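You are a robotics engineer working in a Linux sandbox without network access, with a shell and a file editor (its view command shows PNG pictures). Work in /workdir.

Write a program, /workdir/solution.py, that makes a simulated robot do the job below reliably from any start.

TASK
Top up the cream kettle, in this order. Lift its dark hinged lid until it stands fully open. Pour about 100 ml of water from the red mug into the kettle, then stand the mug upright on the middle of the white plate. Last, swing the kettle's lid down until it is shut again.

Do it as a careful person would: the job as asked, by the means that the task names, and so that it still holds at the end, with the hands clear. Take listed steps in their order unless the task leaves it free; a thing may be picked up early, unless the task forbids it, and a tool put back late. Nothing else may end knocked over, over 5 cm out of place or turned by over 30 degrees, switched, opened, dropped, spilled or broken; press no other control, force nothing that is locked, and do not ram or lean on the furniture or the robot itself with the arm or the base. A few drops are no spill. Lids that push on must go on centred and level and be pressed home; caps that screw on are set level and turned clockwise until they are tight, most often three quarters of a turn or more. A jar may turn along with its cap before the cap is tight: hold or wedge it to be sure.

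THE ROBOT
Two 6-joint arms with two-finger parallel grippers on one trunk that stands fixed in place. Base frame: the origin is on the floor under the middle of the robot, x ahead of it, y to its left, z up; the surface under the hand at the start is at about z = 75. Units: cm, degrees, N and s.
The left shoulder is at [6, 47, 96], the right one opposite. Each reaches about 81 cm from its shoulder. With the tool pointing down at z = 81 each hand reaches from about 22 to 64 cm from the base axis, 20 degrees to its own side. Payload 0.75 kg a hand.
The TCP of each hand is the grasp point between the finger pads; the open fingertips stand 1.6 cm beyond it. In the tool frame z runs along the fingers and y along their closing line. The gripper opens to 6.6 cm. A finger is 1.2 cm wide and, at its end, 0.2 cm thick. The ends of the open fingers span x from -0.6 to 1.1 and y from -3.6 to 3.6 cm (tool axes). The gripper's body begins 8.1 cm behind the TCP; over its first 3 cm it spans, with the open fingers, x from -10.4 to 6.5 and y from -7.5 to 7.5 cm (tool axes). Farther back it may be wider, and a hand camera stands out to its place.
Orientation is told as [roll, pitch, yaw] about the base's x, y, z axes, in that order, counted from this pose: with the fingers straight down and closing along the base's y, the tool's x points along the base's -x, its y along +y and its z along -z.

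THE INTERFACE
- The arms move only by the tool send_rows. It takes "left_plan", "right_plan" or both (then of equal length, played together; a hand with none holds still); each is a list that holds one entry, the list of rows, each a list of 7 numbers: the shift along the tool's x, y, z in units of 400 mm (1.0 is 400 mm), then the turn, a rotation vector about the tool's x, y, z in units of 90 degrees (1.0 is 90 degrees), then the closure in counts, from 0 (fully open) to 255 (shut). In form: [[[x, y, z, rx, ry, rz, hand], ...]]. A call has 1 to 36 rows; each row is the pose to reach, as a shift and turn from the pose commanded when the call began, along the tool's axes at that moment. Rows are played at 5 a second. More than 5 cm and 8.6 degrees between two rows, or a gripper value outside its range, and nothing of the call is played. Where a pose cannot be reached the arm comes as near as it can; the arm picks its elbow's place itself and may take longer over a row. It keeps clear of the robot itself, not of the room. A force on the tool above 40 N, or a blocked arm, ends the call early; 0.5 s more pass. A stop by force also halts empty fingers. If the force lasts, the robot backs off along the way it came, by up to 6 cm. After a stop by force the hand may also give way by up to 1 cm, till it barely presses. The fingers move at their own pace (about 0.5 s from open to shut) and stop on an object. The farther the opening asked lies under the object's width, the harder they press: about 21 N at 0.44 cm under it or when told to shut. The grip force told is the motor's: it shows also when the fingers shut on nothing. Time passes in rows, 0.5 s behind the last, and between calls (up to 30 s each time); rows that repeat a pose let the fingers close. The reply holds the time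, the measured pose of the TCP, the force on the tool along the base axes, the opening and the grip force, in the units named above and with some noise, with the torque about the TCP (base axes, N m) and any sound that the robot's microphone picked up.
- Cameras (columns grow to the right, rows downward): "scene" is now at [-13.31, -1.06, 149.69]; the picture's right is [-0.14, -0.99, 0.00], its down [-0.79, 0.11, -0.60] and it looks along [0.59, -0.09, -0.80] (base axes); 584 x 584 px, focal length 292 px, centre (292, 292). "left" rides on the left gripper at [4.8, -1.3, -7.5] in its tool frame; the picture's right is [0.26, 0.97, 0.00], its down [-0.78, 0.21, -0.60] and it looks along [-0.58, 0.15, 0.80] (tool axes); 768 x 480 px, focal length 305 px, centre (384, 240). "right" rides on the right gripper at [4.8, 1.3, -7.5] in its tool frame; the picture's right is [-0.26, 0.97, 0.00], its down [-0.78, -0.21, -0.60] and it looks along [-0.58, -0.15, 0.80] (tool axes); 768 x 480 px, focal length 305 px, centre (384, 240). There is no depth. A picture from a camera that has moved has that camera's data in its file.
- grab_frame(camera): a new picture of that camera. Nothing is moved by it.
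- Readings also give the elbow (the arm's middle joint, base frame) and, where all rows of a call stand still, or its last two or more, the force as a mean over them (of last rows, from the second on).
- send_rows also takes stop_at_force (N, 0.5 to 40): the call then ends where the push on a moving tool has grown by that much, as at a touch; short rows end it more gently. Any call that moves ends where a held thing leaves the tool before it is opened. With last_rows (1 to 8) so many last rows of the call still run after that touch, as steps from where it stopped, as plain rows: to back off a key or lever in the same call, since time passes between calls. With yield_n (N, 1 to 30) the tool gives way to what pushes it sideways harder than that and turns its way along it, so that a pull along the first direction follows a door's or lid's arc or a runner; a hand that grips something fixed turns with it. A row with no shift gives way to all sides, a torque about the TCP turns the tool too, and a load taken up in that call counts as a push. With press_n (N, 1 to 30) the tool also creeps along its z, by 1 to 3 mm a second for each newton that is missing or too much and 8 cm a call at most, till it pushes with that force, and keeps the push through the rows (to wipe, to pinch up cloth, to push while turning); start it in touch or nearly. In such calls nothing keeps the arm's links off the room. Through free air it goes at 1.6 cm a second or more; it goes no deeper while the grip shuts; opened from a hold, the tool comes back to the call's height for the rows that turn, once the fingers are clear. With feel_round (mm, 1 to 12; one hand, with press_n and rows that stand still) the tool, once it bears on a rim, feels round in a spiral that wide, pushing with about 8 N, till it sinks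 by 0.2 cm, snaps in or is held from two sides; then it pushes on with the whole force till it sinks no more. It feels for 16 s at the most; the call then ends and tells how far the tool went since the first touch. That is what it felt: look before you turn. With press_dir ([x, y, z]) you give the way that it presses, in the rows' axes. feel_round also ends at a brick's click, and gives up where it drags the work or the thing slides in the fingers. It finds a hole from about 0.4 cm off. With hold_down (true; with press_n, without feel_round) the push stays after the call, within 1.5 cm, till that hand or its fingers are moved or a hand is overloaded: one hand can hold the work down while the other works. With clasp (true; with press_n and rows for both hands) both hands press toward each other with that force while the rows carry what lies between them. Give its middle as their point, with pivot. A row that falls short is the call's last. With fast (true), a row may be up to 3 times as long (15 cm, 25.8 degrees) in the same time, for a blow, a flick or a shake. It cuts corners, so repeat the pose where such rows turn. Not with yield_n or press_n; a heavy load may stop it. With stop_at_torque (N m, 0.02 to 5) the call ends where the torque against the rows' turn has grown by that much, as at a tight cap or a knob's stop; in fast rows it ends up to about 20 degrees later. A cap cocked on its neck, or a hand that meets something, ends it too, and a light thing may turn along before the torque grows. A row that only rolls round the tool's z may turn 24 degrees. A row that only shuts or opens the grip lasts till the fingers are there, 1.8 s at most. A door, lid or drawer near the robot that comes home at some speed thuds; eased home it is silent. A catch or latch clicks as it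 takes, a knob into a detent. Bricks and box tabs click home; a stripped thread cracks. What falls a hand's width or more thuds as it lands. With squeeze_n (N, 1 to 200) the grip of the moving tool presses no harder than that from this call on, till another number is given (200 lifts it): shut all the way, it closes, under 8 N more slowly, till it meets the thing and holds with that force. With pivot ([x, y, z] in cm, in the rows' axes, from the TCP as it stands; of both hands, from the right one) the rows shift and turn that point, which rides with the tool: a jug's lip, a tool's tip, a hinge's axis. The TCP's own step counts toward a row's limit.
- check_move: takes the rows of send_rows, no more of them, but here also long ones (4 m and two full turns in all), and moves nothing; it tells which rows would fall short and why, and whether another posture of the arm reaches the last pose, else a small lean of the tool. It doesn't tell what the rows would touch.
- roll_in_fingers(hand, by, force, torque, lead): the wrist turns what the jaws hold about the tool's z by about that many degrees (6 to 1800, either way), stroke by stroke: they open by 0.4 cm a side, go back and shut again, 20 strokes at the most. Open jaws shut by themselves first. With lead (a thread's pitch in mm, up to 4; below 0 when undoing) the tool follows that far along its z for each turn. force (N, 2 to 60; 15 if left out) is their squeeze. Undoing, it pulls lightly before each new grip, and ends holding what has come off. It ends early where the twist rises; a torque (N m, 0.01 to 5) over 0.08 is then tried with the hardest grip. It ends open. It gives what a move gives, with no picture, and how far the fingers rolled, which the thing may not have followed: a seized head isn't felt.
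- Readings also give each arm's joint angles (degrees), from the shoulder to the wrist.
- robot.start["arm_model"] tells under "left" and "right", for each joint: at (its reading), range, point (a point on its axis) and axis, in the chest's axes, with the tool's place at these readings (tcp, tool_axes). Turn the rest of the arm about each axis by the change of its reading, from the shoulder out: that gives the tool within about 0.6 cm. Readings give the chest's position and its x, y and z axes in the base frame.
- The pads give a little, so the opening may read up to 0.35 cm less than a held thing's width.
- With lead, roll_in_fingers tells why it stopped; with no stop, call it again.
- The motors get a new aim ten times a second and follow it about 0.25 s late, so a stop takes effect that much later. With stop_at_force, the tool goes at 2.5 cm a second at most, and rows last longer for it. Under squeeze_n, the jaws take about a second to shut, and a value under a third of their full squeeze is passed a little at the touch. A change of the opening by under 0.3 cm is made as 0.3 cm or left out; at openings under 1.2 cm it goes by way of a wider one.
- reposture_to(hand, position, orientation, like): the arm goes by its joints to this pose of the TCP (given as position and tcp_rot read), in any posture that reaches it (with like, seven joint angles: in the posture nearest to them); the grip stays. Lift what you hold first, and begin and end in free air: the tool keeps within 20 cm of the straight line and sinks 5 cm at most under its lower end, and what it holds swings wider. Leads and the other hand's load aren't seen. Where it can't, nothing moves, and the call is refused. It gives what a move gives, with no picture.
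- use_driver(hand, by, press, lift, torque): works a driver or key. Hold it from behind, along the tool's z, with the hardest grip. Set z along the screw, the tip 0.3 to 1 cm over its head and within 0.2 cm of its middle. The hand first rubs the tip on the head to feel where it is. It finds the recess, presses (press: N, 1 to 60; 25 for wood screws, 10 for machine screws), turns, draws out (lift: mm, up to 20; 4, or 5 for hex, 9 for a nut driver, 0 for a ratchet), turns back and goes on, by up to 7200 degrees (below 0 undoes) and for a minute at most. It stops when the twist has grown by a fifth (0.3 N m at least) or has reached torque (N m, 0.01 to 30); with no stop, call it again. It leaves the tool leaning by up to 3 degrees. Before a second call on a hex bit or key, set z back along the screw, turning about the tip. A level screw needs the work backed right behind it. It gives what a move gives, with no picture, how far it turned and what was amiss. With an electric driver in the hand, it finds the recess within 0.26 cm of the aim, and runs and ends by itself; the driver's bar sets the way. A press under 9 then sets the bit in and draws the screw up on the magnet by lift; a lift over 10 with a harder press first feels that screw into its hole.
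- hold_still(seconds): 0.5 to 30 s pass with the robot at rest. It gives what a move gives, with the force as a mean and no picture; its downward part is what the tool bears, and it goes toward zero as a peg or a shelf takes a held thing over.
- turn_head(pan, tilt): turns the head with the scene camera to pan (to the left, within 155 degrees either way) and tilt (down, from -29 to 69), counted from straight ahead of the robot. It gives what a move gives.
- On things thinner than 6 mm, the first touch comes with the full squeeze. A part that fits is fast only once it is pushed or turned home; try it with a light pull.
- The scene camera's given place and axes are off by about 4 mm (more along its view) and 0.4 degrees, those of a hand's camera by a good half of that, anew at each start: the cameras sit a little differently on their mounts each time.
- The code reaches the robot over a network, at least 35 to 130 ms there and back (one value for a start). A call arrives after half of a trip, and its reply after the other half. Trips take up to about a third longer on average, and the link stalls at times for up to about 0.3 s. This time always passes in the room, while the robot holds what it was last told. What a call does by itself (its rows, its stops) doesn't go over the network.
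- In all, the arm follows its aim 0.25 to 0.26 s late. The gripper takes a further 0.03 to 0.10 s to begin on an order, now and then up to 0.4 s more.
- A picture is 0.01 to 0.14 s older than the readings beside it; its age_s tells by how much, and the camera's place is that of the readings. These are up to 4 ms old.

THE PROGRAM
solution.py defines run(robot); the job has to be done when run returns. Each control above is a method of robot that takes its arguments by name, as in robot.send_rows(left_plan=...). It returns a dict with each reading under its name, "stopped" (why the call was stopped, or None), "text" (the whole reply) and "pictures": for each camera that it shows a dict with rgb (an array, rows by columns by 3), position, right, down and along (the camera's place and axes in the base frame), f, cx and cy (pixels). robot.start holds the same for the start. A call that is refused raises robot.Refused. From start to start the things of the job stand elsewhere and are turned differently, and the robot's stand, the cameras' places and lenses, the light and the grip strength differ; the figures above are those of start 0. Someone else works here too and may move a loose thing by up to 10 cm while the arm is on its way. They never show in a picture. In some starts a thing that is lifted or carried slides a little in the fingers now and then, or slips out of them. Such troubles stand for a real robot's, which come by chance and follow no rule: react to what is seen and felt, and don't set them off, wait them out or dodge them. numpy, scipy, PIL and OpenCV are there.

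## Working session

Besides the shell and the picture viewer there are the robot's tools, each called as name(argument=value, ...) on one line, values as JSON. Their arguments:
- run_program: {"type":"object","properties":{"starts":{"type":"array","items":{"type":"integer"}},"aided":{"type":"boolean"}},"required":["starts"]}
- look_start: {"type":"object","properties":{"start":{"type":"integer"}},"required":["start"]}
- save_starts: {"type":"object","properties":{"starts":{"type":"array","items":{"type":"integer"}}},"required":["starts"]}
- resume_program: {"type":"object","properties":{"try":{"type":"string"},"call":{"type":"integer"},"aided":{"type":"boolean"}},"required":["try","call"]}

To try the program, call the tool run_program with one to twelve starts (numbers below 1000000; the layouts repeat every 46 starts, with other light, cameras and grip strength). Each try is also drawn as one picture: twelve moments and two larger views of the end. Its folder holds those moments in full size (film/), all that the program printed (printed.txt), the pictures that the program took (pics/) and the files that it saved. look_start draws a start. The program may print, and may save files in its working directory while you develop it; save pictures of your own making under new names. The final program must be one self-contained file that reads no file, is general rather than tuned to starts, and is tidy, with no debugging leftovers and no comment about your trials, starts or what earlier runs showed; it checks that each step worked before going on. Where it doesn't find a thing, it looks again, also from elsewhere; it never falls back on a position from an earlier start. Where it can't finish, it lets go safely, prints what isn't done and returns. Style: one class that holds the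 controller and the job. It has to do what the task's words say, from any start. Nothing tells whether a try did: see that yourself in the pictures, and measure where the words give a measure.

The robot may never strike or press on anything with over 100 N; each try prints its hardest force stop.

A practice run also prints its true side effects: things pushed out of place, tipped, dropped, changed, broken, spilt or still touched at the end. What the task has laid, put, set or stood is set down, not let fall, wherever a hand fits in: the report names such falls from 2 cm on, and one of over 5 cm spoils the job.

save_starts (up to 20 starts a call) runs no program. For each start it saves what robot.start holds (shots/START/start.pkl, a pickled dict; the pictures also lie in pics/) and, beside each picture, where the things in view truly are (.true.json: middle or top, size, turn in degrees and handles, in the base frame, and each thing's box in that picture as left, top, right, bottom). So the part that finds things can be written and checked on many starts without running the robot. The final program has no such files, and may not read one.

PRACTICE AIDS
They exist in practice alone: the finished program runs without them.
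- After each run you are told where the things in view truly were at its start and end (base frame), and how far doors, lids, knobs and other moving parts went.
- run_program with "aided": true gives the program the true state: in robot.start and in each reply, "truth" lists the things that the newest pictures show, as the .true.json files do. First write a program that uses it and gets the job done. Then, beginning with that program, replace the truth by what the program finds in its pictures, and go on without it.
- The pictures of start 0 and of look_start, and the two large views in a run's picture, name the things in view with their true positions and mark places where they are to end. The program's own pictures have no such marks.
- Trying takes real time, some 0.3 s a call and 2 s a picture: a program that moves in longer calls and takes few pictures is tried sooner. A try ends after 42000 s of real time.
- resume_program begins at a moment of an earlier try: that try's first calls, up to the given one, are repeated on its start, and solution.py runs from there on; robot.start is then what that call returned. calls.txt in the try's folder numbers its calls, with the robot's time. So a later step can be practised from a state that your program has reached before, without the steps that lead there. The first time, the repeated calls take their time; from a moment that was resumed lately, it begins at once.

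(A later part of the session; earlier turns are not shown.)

```bash
cd /workdir; cat src/c_vision.py; cat src/[a-g]_*.py > solution.py; cp solution.py old/solution_075.py; python3 -m pyflakes solution.py 2>&1 | head; grep -nE "open\(|truth|pickle|start [0-9]|TODO|print" solution.py; awk 'length>130' solution.py | wc -l
```

```text
# ---------------------------------------------------------------- pictures

def project(view, points):
    """Pixel places (column, row) of points; the middle of the first pixel is (0, 0)."""
    ray = np.asarray(points) - view["position"]
    scale = view["f"] / np.maximum(ray @ view["along"], 0.3)
    return np.stack([view["cx"] - 0.5 + ray @ view["right"] * scale, view["cy"] - 0.5 + ray @ view["down"] * scale], -1)


def sample(image, pixels):
    """Values of a one-channel image at pixel places, NaN outside it."""
    return ndimage.map_coordinates(image, [pixels[..., 1], pixels[..., 0]], order=1, cval=np.nan)


def level_grid(centre, half, cell):
    steps = np.arange(-half, half + cell / 2, cell)
    return centre + steps[:, None, None] * X + steps[None, :, None] * Y


def colour_maps(view):
    """How much of each of the five colours every pixel has, with the wooden table as the reference."""
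    rgb = view["rgb"].astype(np.float32)
    table = project(view, level_grid(np.array([50, 0, TABLE_Z]), 40, 1.0)).reshape(-1, 2)
    seen = np.column_stack([sample(rgb[..., k], table) for k in range(3)])
    wood = seen[seen[:, 0] > 1.25 * seen[:, 2] + 8]
    if len(wood) > 50:
        rgb *= np.array([185, 148, 100], np.float32) / np.median(wood, 0)
    r, g, b = rgb.transpose(2, 0, 1)
    grey = 1 - ramp((r - b) / (r + b + 20), 0.1, 0.22)
    red = ramp((r - g) / (r + g + 20), 0.17, 0.33)
    light = ramp(g, 85, 125)
    return np.stack([(1 - light) * np.maximum(grey, 1 - ramp(r, 50, 90)) * (1 - red), light * grey, red, 1 - red,
                     (1 - grey) * (1 - red) * ramp(r, 50, 90)])


def render(view, points):
    """The indices of a cloud's points that are the nearest in their pixels."""
    pixels = np.rint(project(view, points)).astype(int)
    order = np.argsort(points @ view["along"])
    _, first = np.unique(pixels[order, 0] * 100003 + pixels[order, 1], return_index=True)
    return order[first]


def agreement(view, maps, points, colours):
    """The share of the points (last but one axis) that show their colour."""
    pixels = project(view, points)
    total = sum(np.nan_to_num(sample(maps[c], pixels[..., colours == c, :])).sum(-1) for c in np.unique(colours))
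    return total / len(colours)


def outline_steps(view, points):
    """How much lighter each colour channel of a picture gets outward, at the pixels of a cloud's outline."""
    pixels = np.rint(project(view, points)).astype(int)
    corner = pixels.min(0) - 6
    mask = np.zeros((pixels.max(0) - corner + 7)[::-1], np.uint8)
    mask[pixels[:, 1] - corner[1], pixels[:, 0] - corner[0]] = 1
    mask = cv2.morphologyEx(mask, cv2.MORPH_CLOSE, np.ones((3, 3), np.uint8))
    rows, columns = np.nonzero(mask > cv2.erode(mask, np.ones((3, 3), np.uint8)))
    down, right = np.gradient(ndimage.gaussian_filter(mask.astype(float), 1.5))
    inward = 1.5 * unit(np.column_stack([right[rows, columns], down[rows, columns]]) + 1e-9)
    probes = np.column_stack([columns, rows]) + corner
    return np.nan_to_num(np.log([sample(channel, probes - inward) / sample(channel, probes + inward)
                                 for channel in view["rgb"].astype(np.float32).transpose(2, 0, 1) + 20]))


def match_shape(view, maps, shape, position, yaws):
    """Slides and turns an upright shape near a place till it covers most of its colours.

    Shade looks like a dark part but has no sharp outline, so the outline of the dark parts counts too.
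    """
    points, colours = shape

    def slide(start, yaw, half, cell):
        turned = place(turn(Z, yaw), points)
        shown = render(view, start + turned)
        places = level_grid(start, half, cell).reshape(-1, 3)
        shares = agreement(view, maps, places[:, None] + turned[shown], colours[shown])
        at, dark = places[shares.argmax()], turned[shown[colours[shown] == DARK]]
        sharp = np.sum(ramp(outline_steps(view, at + dark)[0], 0.1, 0.4) - 0.27) if len(dark) else 0
        return {"score": (shares.max() - 0.25) * len(shown) + 4 * sharp, "share": shares.max(), "at": at, "yaw": yaw}

    def best_of(start, some_yaws, half, cell):
        return max((slide(start, yaw, half, cell) for yaw in some_yaws), key=lambda found: found["score"])

    best = best_of(slide(position, yaws[0], 3.0, 0.6)["at"], yaws, 1.0, 0.5)
    if len(yaws) > 1:
        best = best_of(best["at"], best["yaw"] + np.arange(-8, 9, 2), 0.6, 0.2)
    best = slide(best["at"], best["yaw"], 0.5, 0.1)
    pose = upright(best["at"], best["yaw"])
    outlined = ramp(np.abs(outline_steps(view, place(pose, points))).max(0), 0.08, 0.25).mean()
    return {"pose": pose, "quality": best["share"] * outlined}


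def likely_places(view, maps, shape, height, ring, count):
    """Places on the table where the picture shows the round part of a shape and little of its colour beside it."""
    points, colours = shape
    places = level_grid(np.array([50, 0, TABLE_Z + height]), 62, 1.0)[25:92]
    middle = places[33, 62]
    shown = render(view, middle + points)
    shown = shown[np.hypot(points[shown, 0], points[shown, 1]) < ring - 1.5]
    shown = shown[::len(shown) // 150 + 1]
    score = np.min([agreement(view, maps, places[:, :, None] + points[part], colours[part])
                    for part in (shown[colours[shown] == c] for c in np.unique(colours[shown]))], 0)
    around = circle(ring, count=24)
    score -= 0.5 * agreement(view, maps, places[:, :, None] + around, np.full(24, colours[shown].min()))
    peaks = np.argwhere(score == ndimage.maximum_filter(score, 9))
    return [places[i, j] for i, j in sorted(peaks, key=lambda ij: -score[ij[0], ij[1]])[:count]]


def find_shape(view, maps, shape, height, ring, yaws):
    """The best match for an upright shape anywhere on the table."""
    matches = [match_shape(view, maps, shape, position, yaws) for position in likely_places(view, maps, shape, height, ring, 8)]
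    return max(matches, key=lambda match: match["quality"])


def find_things(view):
    """The matches for those of the kettle, the mug and the plate that a picture of the head camera shows."""
    maps, all_round = colour_maps(view), range(0, 360, 10)
    kettle = find_shape(view, maps, kettle_shape(0.22, 0.0), KETTLE_HEIGHT, 9.5, all_round)
    mug = find_shape(view, maps, mug_shape(0.18), MUG_HEIGHT, 6.5, all_round)
    maps[PALE, silhouette(view, place(mug["pose"], mug_shape(1.0)[0]), 1)] = 0.8
    plate = find_shape(view, maps, plate_shape(0.22), PLATE_HEIGHT, 11.6, [0])
    if length((spot(mug["pose"]) - spot(plate["pose"]))[:2]) < PLATE_R:
        ray = view["position"] - spot(mug["pose"])
        mug["pose"] = shift(ray, PLATE_WELL / ray[2]) @ mug["pose"]
    return {name: match for name, match, least in (("kettle", kettle, 0.4), ("mug", mug, 0.4), ("plate", plate, 0.5))
            if match["quality"] > least}


def silhouette(view, points, margin):
    """The pixels that a convex cloud covers."""
    mask = np.zeros(view["rgb"].shape[:2], np.uint8)
    cv2.fillConvexPoly(mask, cv2.convexHull(project(view, points).astype(np.int32)), 1)
    return cv2.dilate(mask, np.ones((2 * margin + 1,) * 2, np.uint8)) > 0


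def finger_mask(view, tool, opening):
    """Where a hand camera sees its own fingers."""
    fingers = [finger_shape(side, opening, 0.6) for side in (-1, 1)]
    return np.any([silhouette(view, place(tool, finger[(finger[:, 2] > back) & (finger[:, 2] < front)]), 10)
                   for finger in fingers for back, front in ((-4.3, 2), (-7, -4.1))], 0)


def brightness(view):
    """A picture in which the lid is dark against the kettle and the table."""
    image = np.log(view["rgb"].astype(np.float32) + 15) @ np.float32([1.3, 0, -0.75])
    return np.where(view["hidden"], np.nan, cv2.GaussianBlur(image, (0, 0), 0.8))


def warmth(view):
    """A picture in which white glaze is dark against the mug's red and the table."""
    image = np.log(view["rgb"].astype(np.float32) + 15) @ np.float32([1.2, -0.6, -0.6])
    return np.where(view["hidden"], np.nan, cv2.GaussianBlur(image, (0, 0), 0.8))


def edge(points, sign=1.0):
    """An edge along points that run anticlockwise from above; sign 1: the feature grows outward, 0: either way."""
    return np.column_stack([points, unit(np.gradient(points, axis=0)), np.full(len(points), sign)])


def search_edges(view, feature, edges, pose, reach, scales):
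    """Moves a level outline over the picture, by scales nearer and farther too; gives the poses that meet most edges."""
    cell, half, span = 0.15, 80, int(reach / 0.15)
    plan = sample(feature, project(view, level_grid(spot(pose), (span + half) * cell, cell)))
    slopes = [np.nan_to_num(s) for s in np.gradient(cv2.GaussianBlur(plan, (0, 0), 1.2))]
    slopes = [s - cv2.GaussianBlur(s, (0, 0), 3.0) for s in slopes]
    slopes = [np.float32(s / (np.hypot(*slopes) + 0.025)) for s in slopes]
    points = place(attitude(pose), edges[:, :3])
    outward = np.cross(place(attitude(pose), edges[:, 3:6]), Z) * edges[:, 6:]
    scores = np.zeros((len(scales), 2 * span + 1, 2 * span + 1))
    for score, scale in zip(scores, scales):
        for slope, part in zip(slopes, outward.T):
            kernel = np.zeros((2 * half + 1,) * 2, np.float32)
            np.add.at(kernel, tuple((np.rint(points[:, :2] * scale / cell).astype(int) + half).T), part)
            score += cv2.filter2D(slope, -1, kernel)[half:-half, half:-half]
    peaks = np.argwhere(scores == ndimage.maximum_filter(scores, (5, 7, 7)))
    poses = []
    for layer, *cells in peaks[np.argsort(-scores[tuple(peaks.T)])[:5]]:
        seen = spot(pose) + np.r_[(np.array(cells) - span) * cell, 0]
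        poses.append(shift(view["position"] + (seen - view["position"]) / scales[layer]) @ attitude(pose))
    return poses


def fit_edges(view, feature, edges, pose, leeway, widths=(0.6, 0.35, 0.2, 0.12)):
    """Draws a pose onto the picture's edges, searching ever narrower bands.

    leeway tells how freely it may shift and turn. Returns the pose and the share of the edges in view that were met.
    """
    def posed(change):
        return pose @ shift(change[:3]) @ twist(change[3:])

    def misses(change):
        return ((project(view, place(posed(change), edges[:, :3])) - found) * normals).sum(1)

    def residuals(change):
        miss = misses(change) / (band / 5)
        return np.r_[weight * np.sign(miss) * band / 5 * np.sqrt(np.log1p(miss ** 2)), 3 * change / leeway]

    change = np.zeros(6)
    for width in widths:
        now = posed(change)
        pixels = project(view, place(now, edges[:, :3]))
        along = unit(project(view, place(now, edges[:, :3] + 0.01 * edges[:, 3:6])) - pixels)
        normals = np.column_stack([-along[:, 1], along[:, 0]])
        band = max(3.0, width * view["f"] / length(spot(now) - view["position"]))
        steps = np.arange(-band, band + 0.01, 0.25)
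        probes = pixels[:, None] + steps[:, None] * normals[:, None]
        rise = np.nan_to_num(sample(feature, probes + normals[:, None]) - sample(feature, probes - normals[:, None]))
        rise = ndimage.gaussian_filter(rise, (0.6, 1.5))
        rise = np.where(edges[:, 6:] == 0, np.abs(rise), rise * edges[:, 6:])
        found = pixels + steps[rise.argmax(1), None] * normals
        weight = ramp(rise.max(1), 0.025, 0.08)
        change = optimize.least_squares(residuals, change, max_nfev=25).x
    in_view = max(np.isfinite(sample(feature, pixels)).sum(), 0.3 * len(edges))
    return posed(change), np.sum(weight * (np.abs(misses(change)) < max(1.5, band / 3))) / in_view


def best_fit(fits):
    return max(fits, key=lambda fit: fit[1])


def handle_turn(view, mug):
    """How far the mug's handle is turned from where its pose has it; a hidden handle counts as not turned."""
    points = mug_shape(0.5)[0]
    body = silhouette(view, place(mug, points[points[:, 0] <= MUG_R]), 4)
    red, green = view["rgb"].astype(np.float32).transpose(2, 0, 1)[:2]
    evidence = np.where(body | view["hidden"], 0, ramp((red - green) / (red + green + 20), 0.13, 0.26) - 0.4)
    turns = np.arange(-180, 180, 3.0)
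    scores = np.nan_to_num(sample(evidence, project(view, place(mug @ turn(Z, turns), points[points[:, 0] > 5])))).mean(1)
    return turns[np.argmax(ndimage.gaussian_filter1d(scores, 1, mode="wrap") - np.sqrt(np.abs(turns)) / 80)]


def water_depth(view, mug):
    """How far under the rim the far inner wall of a standing mug turns from warm white to the water's blue."""
    depths = np.arange(1.0, MUG_DEPTH + 0.6, 0.02)
    far_side = bearing(-spot(invert(mug) @ view["pose"]))
    wall = MUG_INNER_R * heading(far_side + np.arange(-45, 45)) - depths[:, None, None] * Z
    tint = sample(np.log(view["rgb"] + 8.0) @ [1, -0.5, -0.5], project(view, place(mug, wall)))
    change = ndimage.gaussian_filter1d(np.nan_to_num(tint), 5, 0, order=1, mode="nearest")
    change -= ndimage.gaussian_filter1d(change, 20, 0, mode="nearest")
    return depths[np.median(ndimage.uniform_filter1d(change, 10, 1), 1).argmin()]


def bare_share(view, maps, points):
    """The share of the points (last but one axis) at which a picture shows the bare table."""
    return agreement(view, maps, points, np.full(points.shape[-2], WOOD))


def lid_edges(eye, angle):
    """The lowered lid's edges as they show from a place in the kettle's frame."""
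    sides = np.vstack([edge(circle(LID_R, 0.3, start, start + 110, 50)) for start in (22, -132)])
    sides[np.sum((eye - sides[:, :3])[:, :2] * sides[:, :2], 1) > 0, 2] = 0
    sides[:, :3] = place(lid_pose(angle), sides[:, :3])
    cut = place(lid_pose(angle), polyline([(LID_CUT_X, 3.6, 0.4), (LID_CUT_X, -3.6, 0.4)], 0.2))
    front = np.vstack([edge(with_spout(circle(MOUTH_R, 0, 148, 214, 36))), edge(cut, 0)])
    edges = np.vstack([sides, front[eye[0] - front[:, 0] < 0.9 * eye[2]]])
    return edges[length(np.cross(KNOB - eye, unit(edges[:, :3] - eye))) > KNOB_R]


def mug_edges(eye):
    """The mug's rim and, as they show from a place beside it in its frame, its flanks and foot."""
    if length(eye[:2]) < MUG_R + 0.8:
        return MUG_RIM
    half = np.degrees(np.arccos(MUG_R / length(eye[:2])))
    foot = circle(MUG_R, 0.4 - MUG_HEIGHT, bearing(eye) - half, bearing(eye) + half)
    return np.vstack([MUG_RIM, edge(polyline([foot[0] + 8 * Z, *foot, foot[-1] + 8 * Z], 0.5), -1)])


def fit_hold(view, tool, mug_in_tool):
    """The held mug's pose in the tool's frame, however far it has slid, and how credible that is."""
    image = warmth(view)

    def refine(mug, widths):
        edges = mug_edges(spot(invert(tool @ mug) @ view["pose"]))
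        edges = np.column_stack([place(mug, edges[:, :3]), place(attitude(mug), edges[:, 3:6]), edges[:, 6]])
        moved, share = fit_edges(view, image, edges, tool, IN_HAND, widths)
        mug = invert(tool) @ moved @ mug
        return mug, share - ramp(length(twist_of(mug @ invert(mug_in_tool))), 12, 100)

    best = refine(mug_in_tool, (0.35, 0.18, 0.1))
    for down, aside in itertools.product((0, 1.5, 3, -1), (0, 1, -1)):
        if best[1] < 0.8:
            rough = refine(shift(np.array([aside, 0, down])) @ mug_in_tool, (1.2, 0.7, 0.35))[0]
            best = best_fit([best, refine(rough, (0.35, 0.18, 0.1))])
    return best


def mouth_is_open(view, kettle):
    """Whether the kettle's far rim shows as a thin pale line over its black inner wall; a lowered lid hides both."""
    blue = np.where(view["hidden"], np.nan, np.log(view["rgb"][..., 2] + 15.0))
    outward = circle(1, 0, -130, 130)
    outward = outward[outward @ spot(invert(kettle) @ view["pose"]) < 1]
    across = sample(blue, project(view, place(kettle, np.arange(4.4, 7.0, 0.05)[:, None, None] * outward)))
    inner, rim, outer = across[:-18], across[9:-9], across[18:]
    line = np.nan_to_num(ramp(rim - inner, 0.6, 1.0) * ramp(rim - outer, 0, 0.15)).max(0)
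    return np.sum(line[np.isfinite(rim).all(0)] - 0.5) > 0


MUG_RIM, PLATE_RIM = edge(circle(MUG_GLAZE_R)), edge(circle(PLATE_R))
MOUTH_RIM = edge(with_spout(circle(MOUTH_R, 0, 20, 340)))
LOOSE, STANDING, IN_HAND = np.array([[9, 9, 9, 6, 6, 10], [9, 9, 0.3, 0.7, 0.7, 10], [1, 0.15, 1, 8, 30, 10]])


python3.13: No module named pyflakes
658:def mouth_is_open(view, kettle):
1124:            lid_angle = LID_OPEN if mouth_is_open(view, best_fit(fits.values())[0]) else lowered
1417:        print(f"poured about {self.first_volume - volume:.0f} ml")
1457:                print("trouble:", trouble)
1466:                print("not done:", ", ".join(list(steps)[done:]))
1468:        print("done")
1
```

run_program(starts=[1028,1029,1030,1031,1032,1033,1034,1035,1036,1037,1038,1039])

```text
start 1028: the program ran to its end; ended at 742 s after 241 calls; force stops 0; side effects: none; picture: runs/075_start1028/film.png
truly, at the start (base frame, cm): kettle lid middle [56.2, 21.5, 94.9], turned to -0.0 degrees (shut 0.0, open 82.0); mug middle [32.5, -8.3, 79.7], turned 175.0 degrees; kettle middle [55.6, 18.8, 84.8], turned -102.0 degrees; side plate middle [34.0, -42.8, 76.1], turned 17.0 degrees; teaspoon middle [35.0, 65.0, 75.7], turned -90.0 degrees
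truly, at the end (base frame, cm): kettle lid middle [56.3, 21.9, 94.9], turned to -0.0 degrees (shut 0.0, open 82.0); mug middle [32.6, -41.8, 80.2], turned 157.0 degrees; kettle middle [55.8, 19.2, 84.8], turned -99.0 degrees; side plate middle [34.0, -42.8, 76.1], turned 17.0 degrees; teaspoon middle [35.0, 65.0, 75.7], turned -90.0 degrees; lid middle [57.0, 37.0, 85.3], turned -80.0 degrees; dial middle [55.0, 74.5, 79.8], turned to 0.0 degrees (shut 0.0, open 355.0)
truly, parts that move: kettle lid turns from 0 (shut) to 82 (open) degrees: -0 at the start, -0 to 82 on the way, -0 at the end; dial turns from 0 (shut) to 355 (open) degrees: 0 at the start, 0 to 0 on the way, 0 at the end; kettle switch turns from 0 (shut) to 14 (open) degrees: -0 at the start, -0 to -0 on the way, 0 at the end; kitchen scale tare button slides from 0 (shut) to 2 (open) mm: -0 at the start, -0 to -0 on the way, -0 at the end
poured about 99 ml
done

start 1029: the program ran to its end; ended at 894 s after 256 calls; force stops 0; side effects: none; picture: runs/075_start1029/film.png
truly, at the start (base frame, cm): kettle lid middle [47.9, 14.1, 94.9], turned to -0.0 degrees (shut 0.0, open 82.0); mug middle [29.7, -5.3, 79.7], turned 179.0 degrees; kettle middle [48.5, 16.9, 84.8], turned 79.0 degrees; side plate middle [29.9, -34.9, 76.1], turned 179.0 degrees
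truly, at the end (base frame, cm): kettle lid middle [47.9, 14.8, 94.9], turned to -0.0 degrees (shut 0.0, open 82.0); mug middle [28.0, -34.3, 80.2], turned 171.0 degrees; kettle middle [48.2, 17.6, 84.8], turned 85.0 degrees; side plate middle [29.9, -34.9, 76.1], turned 179.0 degrees; lid middle [52.0, 37.0, 85.3], turned -80.0 degrees; teaspoon middle [30.0, 65.0, 75.7], turned -90.0 degrees; dial middle [50.0, 74.5, 79.8], turned to 0.0 degrees (shut 0.0, open 355.0); choc spread jar middle [52.0, 37.0, 80.5], turned -80.0 degrees; kitchen timer middle [50.0, 74.5, 76.7], turned -75.0 degrees
truly, parts that move: kettle lid turns from 0 (shut) to 82 (open) degrees: -0 at the start, -0 to 82 on the way, -0 at the end; dial turns from 0 (shut) to 355 (open) degrees: 0 at the start, 0 to 0 on the way, 0 at the end; kettle switch turns from 0 (shut) to 14 (open) degrees: -0 at the start, -0 to -0 on the way, 0 at the end
trouble: the left arm was stopped: stopped in row 7 (left hand): the held thing left the tool; the commanded pose is now the measured one
poured about 101 ml
done

start 1030: the program ran to its end; ended at 765 s after 249 calls; force stops 0; side effects: none; picture: runs/075_start1030/film.png
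truly, at the start (base frame, cm): kettle lid middle [54.2, 10.3, 94.9], turned to -0.0 degrees (shut 0.0, open 82.0); mug middle [38.2, -15.3, 79.7], turned -54.0 degrees; kettle middle [53.1, 12.8, 84.8], turned 115.0 degrees; side plate middle [35.7, -39.2, 76.1], turned -88.0 degrees; teaspoon middle [35.0, 65.0, 75.7], turned -90.0 degrees
truly, at the end (base frame, cm): kettle lid middle [54.2, 10.4, 94.9], turned to -0.0 degrees (shut 0.0, open 82.0); mug middle [37.5, -39.7, 80.2], turned -1.0 degrees; kettle middle [53.0, 13.0, 84.8], turned 116.0 degrees; side plate middle [35.7, -39.2, 76.1], turned -88.0 degrees; teaspoon middle [35.0, 65.0, 75.7], turned -90.0 degrees; lid middle [57.0, 37.0, 85.3], turned -80.0 degrees; dial middle [55.0, 74.5, 79.8], turned to 0.0 degrees (shut 0.0, open 355.0)
truly, parts that move: kettle lid turns from 0 (shut) to 82 (open) degrees: -0 at the start, -0 to 82 on the way, -0 at the end; dial turns from 0 (shut) to 355 (open) degrees: 0 at the start, 0 to 0 on the way, 0 at the end; kettle switch turns from 0 (shut) to 14 (open) degrees: 0 at the start, 0 to 0 on the way, 0 at the end
poured about 101 ml
done

start 1031: the program ran to its end; ended at 859 s after 248 calls; force stops 0; side effects: none; picture: runs/075_start1031/film.png
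truly, at the start (base frame, cm): kettle lid middle [46.3, 14.7, 94.9], turned to -0.0 degrees (shut 0.0, open 82.0); mug middle [35.3, -12.3, 79.7], turned -70.0 degrees; kettle middle [43.8, 13.6, 84.8], turned -155.0 degrees; side plate middle [29.8, -32.4, 76.1], turned -5.0 degrees; kettle switch middle [37.5, 21.3, 77.2], turned to -0.0 degrees (shut 0.0, open 14.0)
truly, at the end (base frame, cm): kettle lid middle [45.7, 14.8, 94.9], turned to -0.0 degrees (shut 0.0, open 82.0); mug middle [29.8, -34.2, 80.2], turned -80.0 degrees; kettle middle [43.0, 14.0, 84.8], turned -162.0 degrees; side plate middle [29.8, -32.4, 76.1], turned -5.0 degrees; lid middle [52.0, 37.0, 85.3], turned -80.0 degrees; teaspoon middle [30.0, 65.0, 75.7], turned -90.0 degrees; dial middle [50.0, 74.5, 79.8], turned to 0.0 degrees (shut 0.0, open 355.0); choc spread jar middle [52.0, 37.0, 80.5], turned -80.0 degrees; kitchen scale tare button middle [55.8, 49.9, 76.9], slid to -0.0 (shut 0.0, open 0.2); kitchen timer middle [50.0, 74.5, 76.7], turned -75.0 degrees
truly, parts that move: kettle lid turns from 0 (shut) to 82 (open) degrees: -0 at the start, -0 to 82 on the way, -0 at the end; kettle switch turns from 0 (shut) to 14 (open) degrees: -0 at the start, -0 to -0 on the way, 0 at the end; dial turns from 0 (shut) to 355 (open) degrees: 0 at the start, 0 to 0 on the way, 0 at the end; kitchen scale tare button slides from 0 (shut) to 2 (open) mm: -0 at the start, -0 to -0 on the way, -0 at the end
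poured about 105 ml
trouble: the left arm was stopped: stopped in row 10 (left hand): the held thing left the tool; the commanded pose is now the measured one
done

start 1032: the program ran to its end; ended at 600 s after 179 calls; force stops 0; side effects: mug tipped; spilled 129 ml or g; something was spilt; picture: runs/075_start1032/film.png
truly, at the start (base frame, cm): kettle lid middle [49.3, 8.6, 94.9], turned to -0.0 degrees (shut 0.0, open 82.0); mug middle [34.1, -10.2, 79.7], turned -78.0 degrees; kettle middle [50.5, 11.2, 84.8], turned 65.0 degrees; side plate middle [33.6, -44.2, 76.1], turned -124.0 degrees
truly, at the end (base frame, cm): kettle lid middle [51.4, 13.1, 100.6], turned to 82.0 degrees (shut 0.0, open 82.0); mug middle [34.8, -9.0, 78.1], turned 11.0 degrees; kettle middle [50.3, 11.2, 84.8], turned 59.0 degrees; side plate middle [33.6, -44.2, 76.1], turned -124.0 degrees; teaspoon middle [35.0, 60.0, 75.7], turned -90.0 degrees; dial middle [55.0, 69.5, 79.8], turned to 0.0 degrees (shut 0.0, open 355.0); lid middle [57.0, 32.0, 85.3], turned -80.0 degrees; kitchen timer middle [55.0, 69.5, 76.7], turned -75.0 degrees
truly, parts that move: kettle lid turns from 0 (shut) to 82 (open) degrees: -0 at the start, -0 to 82 on the way, 82 at the end; dial turns from 0 (shut) to 355 (open) degrees: 0 at the start, 0 to 0 on the way, 0 at the end; kettle switch turns from 0 (shut) to 14 (open) degrees: -0 at the start, -0 to -0 on the way, 0 at the end; kitchen scale tare button slides from 0 (shut) to 2 (open) mm: -0 at the start, -0 to -0 on the way, -0 at the end
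trouble: the left arm was stopped: stopped in row 10 (left hand): the held thing left the tool; the commanded pose is now the measured one
trouble: can't see the mug
trouble: can't see the mug
trouble: can't see the mug
trouble: can't see the mug
trouble: can't see the mug
not done: pour the water, stand the mug on the plate, shut the lid

start 1033: the program ran to its end; ended at 503 s after 148 calls; force stops 7, the hardest at 40 N; side effects: none; picture: runs/075_start1033/film.png
truly, at the start (base frame, cm): kettle lid middle [57.3, 4.8, 94.9], turned to -0.0 degrees (shut 0.0, open 82.0); mug middle [36.6, -2.3, 79.7], turned 167.0 degrees; kettle middle [57.1, 7.6, 84.8], turned 96.0 degrees; side plate middle [31.7, -43.3, 76.1], turned 74.0 degrees; teaspoon middle [35.0, 60.0, 75.7], turned -90.0 degrees
truly, at the end (base frame, cm): kettle lid middle [56.9, 9.6, 100.6], turned to 81.9 degrees (shut 0.0, open 82.0); mug middle [36.9, -1.9, 79.7], turned 162.0 degrees; kettle middle [57.2, 7.5, 84.8], turned 97.0 degrees; side plate middle [31.7, -43.3, 76.1], turned 74.0 degrees; teaspoon middle [35.0, 60.0, 75.7], turned -90.0 degrees; dial middle [55.0, 69.5, 79.8], turned to 0.0 degrees (shut 0.0, open 355.0); lid middle [57.0, 32.0, 85.3], turned -80.0 degrees
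truly, parts that move: kettle lid turns from 0 (shut) to 82 (open) degrees: -0 at the start, -0 to 82 on the way, 81.9 at the end; dial turns from 0 (shut) to 355 (open) degrees: 0 at the start, 0 to 0 on the way, 0 at the end; kettle switch turns from 0 (shut) to 14 (open) degrees: 0 at the start, 0 to 0 on the way, 0 at the end
trouble: the right arm was stopped: stopped in row 27 (right hand): the force on the tool passed its limit at 40 N (the readings are from after the stop); the commanded pose is now the measured one
trouble: the right arm was stopped: stopped in row 7 (right hand): the force on the tool passed its limit at 40 N (the readings are from after the stop); the commanded pose is now the measured one
trouble: the right arm was stopped: stopped in row 5 (right hand): the force on the tool passed its limit at 40 N (the readings are from after the stop); the commanded pose is now the measured one
trouble: the right arm was stopped: stopped in row 5 (right hand): the force on the tool passed its limit at 40 N (the readings are from after the stop); the commanded pose is now the measured one
trouble: the right arm was stopped: stopped in row 5 (right hand): the force on the tool passed its limit at 40 N (the readings are from after the stop); the commanded pose is now the measured one
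trouble: the right arm was stopped: stopped in row 6 (right hand): the force on the tool passed its limit at 40 N (the readings are from after the stop); the commanded pose is now the measured one
trouble: the right arm was stopped: stopped in row 2 (right hand): the force on the tool passed its limit at 40 N (the readings are from after the stop); the commanded pose is now the measured one
not done: pour the water, stand the mug on the plate, shut the lid

start 1034: the program ran to its end; ended at 1175 s after 343 calls; force stops 3, the hardest at 40 N; side effects: none; picture: runs/075_start1034/film.png
truly, at the start (base frame, cm): kettle lid middle [46.6, 9.3, 94.9], turned to -0.0 degrees (shut 0.0, open 82.0); mug middle [30.3, -12.5, 79.7], turned -82.0 degrees; kettle middle [47.6, 11.9, 84.8], turned 69.0 degrees; side plate middle [31.3, -38.6, 76.1], turned -178.0 degrees; lid middle [52.0, 32.0, 85.3], turned -80.0 degrees
truly, at the end (base frame, cm): kettle lid middle [46.8, 10.6, 94.9], turned to -0.0 degrees (shut 0.0, open 82.0); mug middle [29.4, -38.2, 80.2], turned 176.0 degrees; kettle middle [47.4, 13.3, 84.8], turned 79.0 degrees; side plate middle [31.3, -38.6, 76.1], turned -178.0 degrees; teaspoon middle [30.0, 60.0, 75.7], turned -90.0 degrees; dial middle [50.0, 69.5, 79.8], turned to 0.0 degrees (shut 0.0, open 355.0); lid middle [52.0, 32.0, 85.3], turned -80.0 degrees; kitchen timer middle [50.0, 69.5, 76.7], turned -75.0 degrees
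truly, parts that move: kettle lid turns from 0 (shut) to 82 (open) degrees: -0 at the start, -0 to 82 on the way, -0 at the end; dial turns from 0 (shut) to 355 (open) degrees: 0 at the start, 0 to 0 on the way, 0 at the end; kettle switch turns from 0 (shut) to 14 (open) degrees: 0 at the start, 0 to 0 on the way, 0 at the end; kitchen scale tare button slides from 0 (shut) to 2 (open) mm: -0 at the start, -0 to -0 on the way, -0 at the end
trouble: the left arm was stopped: stopped in row 9 (left hand): the held thing left the tool; the commanded pose is now the measured one
trouble: the left arm was stopped: stopped in row 16 (left hand): the force on the tool passed its limit at 40 N (the readings are from after the stop); the commanded pose is now the measured one
trouble: the left arm was stopped: stopped in row 4 (left hand): the force on the tool passed its limit at 40 N (the readings are from after the stop); the commanded pose is now the measured one
trouble: the left arm was stopped: stopped in row 4 (left hand): the force on the tool passed its limit at 40 N (the readings are from after the stop); the commanded pose is now the measured one
poured about 104 ml
trouble: the left arm was stopped: stopped in row 20 (left hand): the held thing left the tool; the commanded pose is now the measured one
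done

start 1035: the program ran to its end; ended at 760 s after 231 calls; force stops 0; side effects: none; picture: runs/075_start1035/film.png
truly, at the start (base frame, cm): kettle lid middle [47.8, 19.2, 94.9], turned to -0.0 degrees (shut 0.0, open 82.0); mug middle [30.3, 1.8, 79.7], turned 129.0 degrees; kettle middle [47.9, 22.0, 84.8], turned 90.0 degrees; side plate middle [28.9, -21.8, 76.1], turned -83.0 degrees; lid middle [52.0, 42.0, 85.3], turned -80.0 degrees
truly, at the end (base frame, cm): kettle lid middle [47.6, 19.9, 94.9], turned to -0.0 degrees (shut 0.0, open 82.0); mug middle [29.1, -20.1, 80.2], turned 88.0 degrees; kettle middle [47.4, 22.7, 84.8], turned 96.0 degrees; side plate middle [28.9, -21.8, 76.1], turned -83.0 degrees; lid middle [52.0, 42.0, 85.3], turned -80.0 degrees; teaspoon middle [30.0, 70.0, 75.7], turned -90.0 degrees; choc spread jar middle [52.0, 42.0, 80.5], turned -80.0 degrees; dial middle [50.0, 79.5, 79.8], turned to 0.0 degrees (shut 0.0, open 355.0)
truly, parts that move: kettle lid turns from 0 (shut) to 82 (open) degrees: -0 at the start, -0 to 82 on the way, -0 at the end; dial turns from 0 (shut) to 355 (open) degrees: 0 at the start, 0 to 0 on the way, 0 at the end; kitchen scale tare button slides from 0 (shut) to 2 (open) mm: -0 at the start, -0 to -0 on the way, -0 at the end; kettle switch turns from 0 (shut) to 14 (open) degrees: -0 at the start, -0 to -0 on the way, 0 at the end
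poured about 105 ml
done

start 1036: the program ran to its end; ended at 723 s after 214 calls; force stops 0; side effects: none; picture: runs/075_start1036/film.png
truly, at the start (base frame, cm): kettle lid middle [54.5, 21.3, 94.9], turned to -0.0 degrees (shut 0.0, open 82.0); mug middle [32.6, -0.1, 79.7], turned -110.0 degrees; kettle middle [52.8, 19.0, 84.8], turned -124.0 degrees; side plate middle [32.4, -28.4, 76.1], turned 101.0 degrees; kettle switch middle [43.5, 22.5, 77.2], turned to -0.0 degrees (shut 0.0, open 14.0)
truly, at the end (base frame, cm): kettle lid middle [54.5, 21.4, 94.9], turned to -0.0 degrees (shut 0.0, open 82.0); mug middle [30.9, -28.8, 80.2], turned -164.0 degrees; kettle middle [52.9, 19.1, 84.8], turned -124.0 degrees; side plate middle [32.4, -28.4, 76.1], turned 101.0 degrees; lid middle [57.0, 42.0, 85.3], turned -80.0 degrees; teaspoon middle [35.0, 70.0, 75.7], turned -90.0 degrees; choc spread jar middle [57.0, 42.0, 80.5], turned -80.0 degrees
truly, parts that move: kettle lid turns from 0 (shut) to 82 (open) degrees: -0 at the start, -0 to 82 on the way, -0 at the end; kettle switch turns from 0 (shut) to 14 (open) degrees: -0 at the start, -0 to -0 on the way, 0 at the end; kitchen scale tare button slides from 0 (shut) to 2 (open) mm: -0 at the start, -0 to -0 on the way, -0 at the end; dial turns from 0 (shut) to 355 (open) degrees: 0 at the start, 0 to 0 on the way, 0 at the end
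poured about 96 ml
done

start 1037: the program ran to its end; ended at 587 s after 203 calls; force stops 0; side effects: none; picture: runs/075_start1037/film.png
truly, at the start (base frame, cm): kettle lid middle [54.5, 29.0, 94.9], turned to -0.0 degrees (shut 0.0, open 82.0); mug middle [48.4, -1.3, 79.7], turned -165.0 degrees; kettle middle [56.0, 26.7, 84.8], turned -57.0 degrees; side plate middle [42.8, -27.9, 76.1], turned 53.0 degrees; kettle switch middle [49.3, 19.4, 77.2], turned to -0.0 degrees (shut 0.0, open 14.0)
truly, at the end (base frame, cm): kettle lid middle [54.6, 29.1, 94.9], turned to -0.0 degrees (shut 0.0, open 82.0); mug middle [42.3, -26.3, 80.2], turned 109.0 degrees; kettle middle [56.1, 26.7, 84.8], turned -57.0 degrees; side plate middle [42.8, -27.9, 76.1], turned 53.0 degrees; lid middle [67.0, 52.0, 85.3], turned -80.0 degrees
truly, parts that move: kettle lid turns from 0 (shut) to 82 (open) degrees: -0 at the start, -0 to 82 on the way, -0 at the end; kettle switch turns from 0 (shut) to 14 (open) degrees: -0 at the start, -0 to -0 on the way, 0 at the end; kitchen scale tare button slides from 0 (shut) to 2 (open) mm: -0 at the start, -0 to -0 on the way, -0 at the end
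poured about 105 ml
done

start 1038: the program ran to its end; ended at 703 s after 213 calls; force stops 0; side effects: none; picture: runs/075_start1038/film.png
truly, at the start (base frame, cm): kettle lid middle [59.4, 28.2, 94.9], turned to -0.0 degrees (shut 0.0, open 82.0); mug middle [38.2, 3.7, 79.7], turned -159.0 degrees; kettle middle [59.3, 25.4, 84.8], turned -92.0 degrees; side plate middle [33.6, -25.9, 76.1], turned 0.0 degrees; kettle switch middle [49.6, 23.3, 77.2], turned to -0.0 degrees (shut 0.0, open 14.0)
truly, at the end (base frame, cm): kettle lid middle [59.4, 28.4, 94.9], turned to -0.0 degrees (shut 0.0, open 82.0); mug middle [32.2, -26.9, 80.2], turned -148.0 degrees; kettle middle [59.4, 25.6, 84.8], turned -90.0 degrees; side plate middle [33.6, -25.9, 76.1], turned 1.0 degrees; lid middle [62.0, 47.0, 85.3], turned -80.0 degrees; teaspoon middle [40.0, 75.0, 75.7], turned -90.0 degrees
truly, parts that move: kettle lid turns from 0 (shut) to 82 (open) degrees: -0 at the start, -0 to 82 on the way, -0 at the end; kettle switch turns from 0 (shut) to 14 (open) degrees: -0 at the start, -0 to -0 on the way, 0 at the end; kitchen scale tare button slides from 0 (shut) to 2 (open) mm: -0 at the start, -0 to -0 on the way, -0 at the end; dial turns from 0 (shut) to 355 (open) degrees: 0 at the start, 0 to 0 on the way, 0 at the end
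poured about 95 ml
done

start 1039: the program ran to its end; ended at 691 s after 240 calls; force stops 0; side effects: none; picture: runs/075_start1039/film.png
truly, at the start (base frame, cm): kettle lid middle [46.2, 21.0, 94.9], turned to -0.0 degrees (shut 0.0, open 82.0); mug middle [28.7, -4.6, 79.7], turned 139.0 degrees; kettle middle [48.9, 20.8, 84.8], turned -3.0 degrees; side plate middle [31.7, -35.2, 76.1], turned -176.0 degrees; lid middle [57.0, 37.0, 85.3], turned -80.0 degrees; kettle switch middle [50.8, 11.0, 77.2], turned to -0.0 degrees (shut 0.0, open 14.0)
truly, at the end (base frame, cm): kettle lid middle [46.1, 20.9, 94.9], turned to -0.0 degrees (shut 0.0, open 82.0); mug middle [30.5, -33.6, 80.2], turned 133.0 degrees; kettle middle [48.9, 20.7, 84.8], turned -2.0 degrees; side plate middle [31.7, -35.2, 76.1], turned -176.0 degrees; teaspoon middle [35.0, 65.0, 75.7], turned -90.0 degrees; lid middle [57.0, 37.0, 85.3], turned -80.0 degrees; dial middle [55.0, 74.5, 79.8], turned to 0.0 degrees (shut 0.0, open 355.0)
truly, parts that move: kettle lid turns from 0 (shut) to 82 (open) degrees: -0 at the start, -0 to 82 on the way, -0 at the end; kettle switch turns from 0 (shut) to 14 (open) degrees: -0 at the start, -0 to -0 on the way, 0 at the end; dial turns from 0 (shut) to 355 (open) degrees: 0 at the start, 0 to 0 on the way, 0 at the end; kitchen scale tare button slides from 0 (shut) to 2 (open) mm: -0 at the start, -0 to -0 on the way, -0 at the end
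trouble: the left arm was stopped: stopped in row 7 (left hand): the held thing left the tool; the commanded pose is now the measured one
poured about 99 ml
done
```

```bash
cd /workdir; ls runs/075_start1033 runs/075_start1033/film; ls runs/075_start1033/pics | tail -12; tail -32 runs/075_start1033/calls.txt | cut -c1-260; echo; tail -50 runs/075_start1032/calls.txt | head -24 | cut -c1-260
```

```text
runs/075_start1033:
calls.txt
film
film.png
pics
printed.txt
solution.py

runs/075_start1033/film:
00_0s.png
01_16s.png
02_53s.png
03_76s.png
04_103s.png
05_136s.png
06_179s.png
07_224s.png
08_302s.png
09_357s.png
10_440s.png
11_503s.png
154_right.json
154_right.png
160_right.json
160_right.png
164_right.json
164_right.png
165_scene.json
165_scene.png
178_right.json
178_right.png
186_scene.json
186_scene.png
117 406.5 s send_rows
118 408.7 s send_rows
119 408.8 s grab_frame
120 411.9 s send_rows
121 413.8 s send_rows
122 416.0 s send_rows
123 418.2 s send_rows
124 420.3 s send_rows
125 420.4 s grab_frame
126 434.8 s send_rows
127 438.8 s send_rows
128 438.9 s grab_frame
129 440.4 s grab_frame
130 446.2 s send_rows
131 448.2 s send_rows
132 449.7 s send_rows
133 451.2 s send_rows
134 452.8 s send_rows
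135 454.4 s send_rows
136 456.0 s send_rows
137 461.9 s send_rows
138 470.5 s send_rows
139 474.9 s send_rows
140 482.3 s send_rows
141 482.4 s grab_frame
142 484.5 s send_rows
143 485.7 s send_rows
144 490.5 s send_rows
145 493.9 s send_rows
146 496.3 s send_rows
147 503.1 s send_rows
148 503.2 s grab_frame

130 436.6 s grab_frame
131 439.7 s send_rows
132 441.4 s send_rows
133 442.4 s send_rows
134 444.4 s send_rows
135 445.5 s send_rows
136 447.8 s send_rows
137 449.8 s send_rows
138 449.9 s grab_frame
139 457.6 s send_rows
140 460.4 s send_rows
141 462.9 s send_rows
142 468.1 s send_rows
143 473.4 s send_rows
144 475.4 s send_rows
145 475.6 s grab_frame
146 482.1 s turn_head
147 482.2 s grab_frame
148 488.5 s turn_head
149 488.6 s grab_frame
150 495.5 s turn_head
151 495.6 s grab_frame
152 500.9 s grab_frame
153 507.9 s turn_head
```

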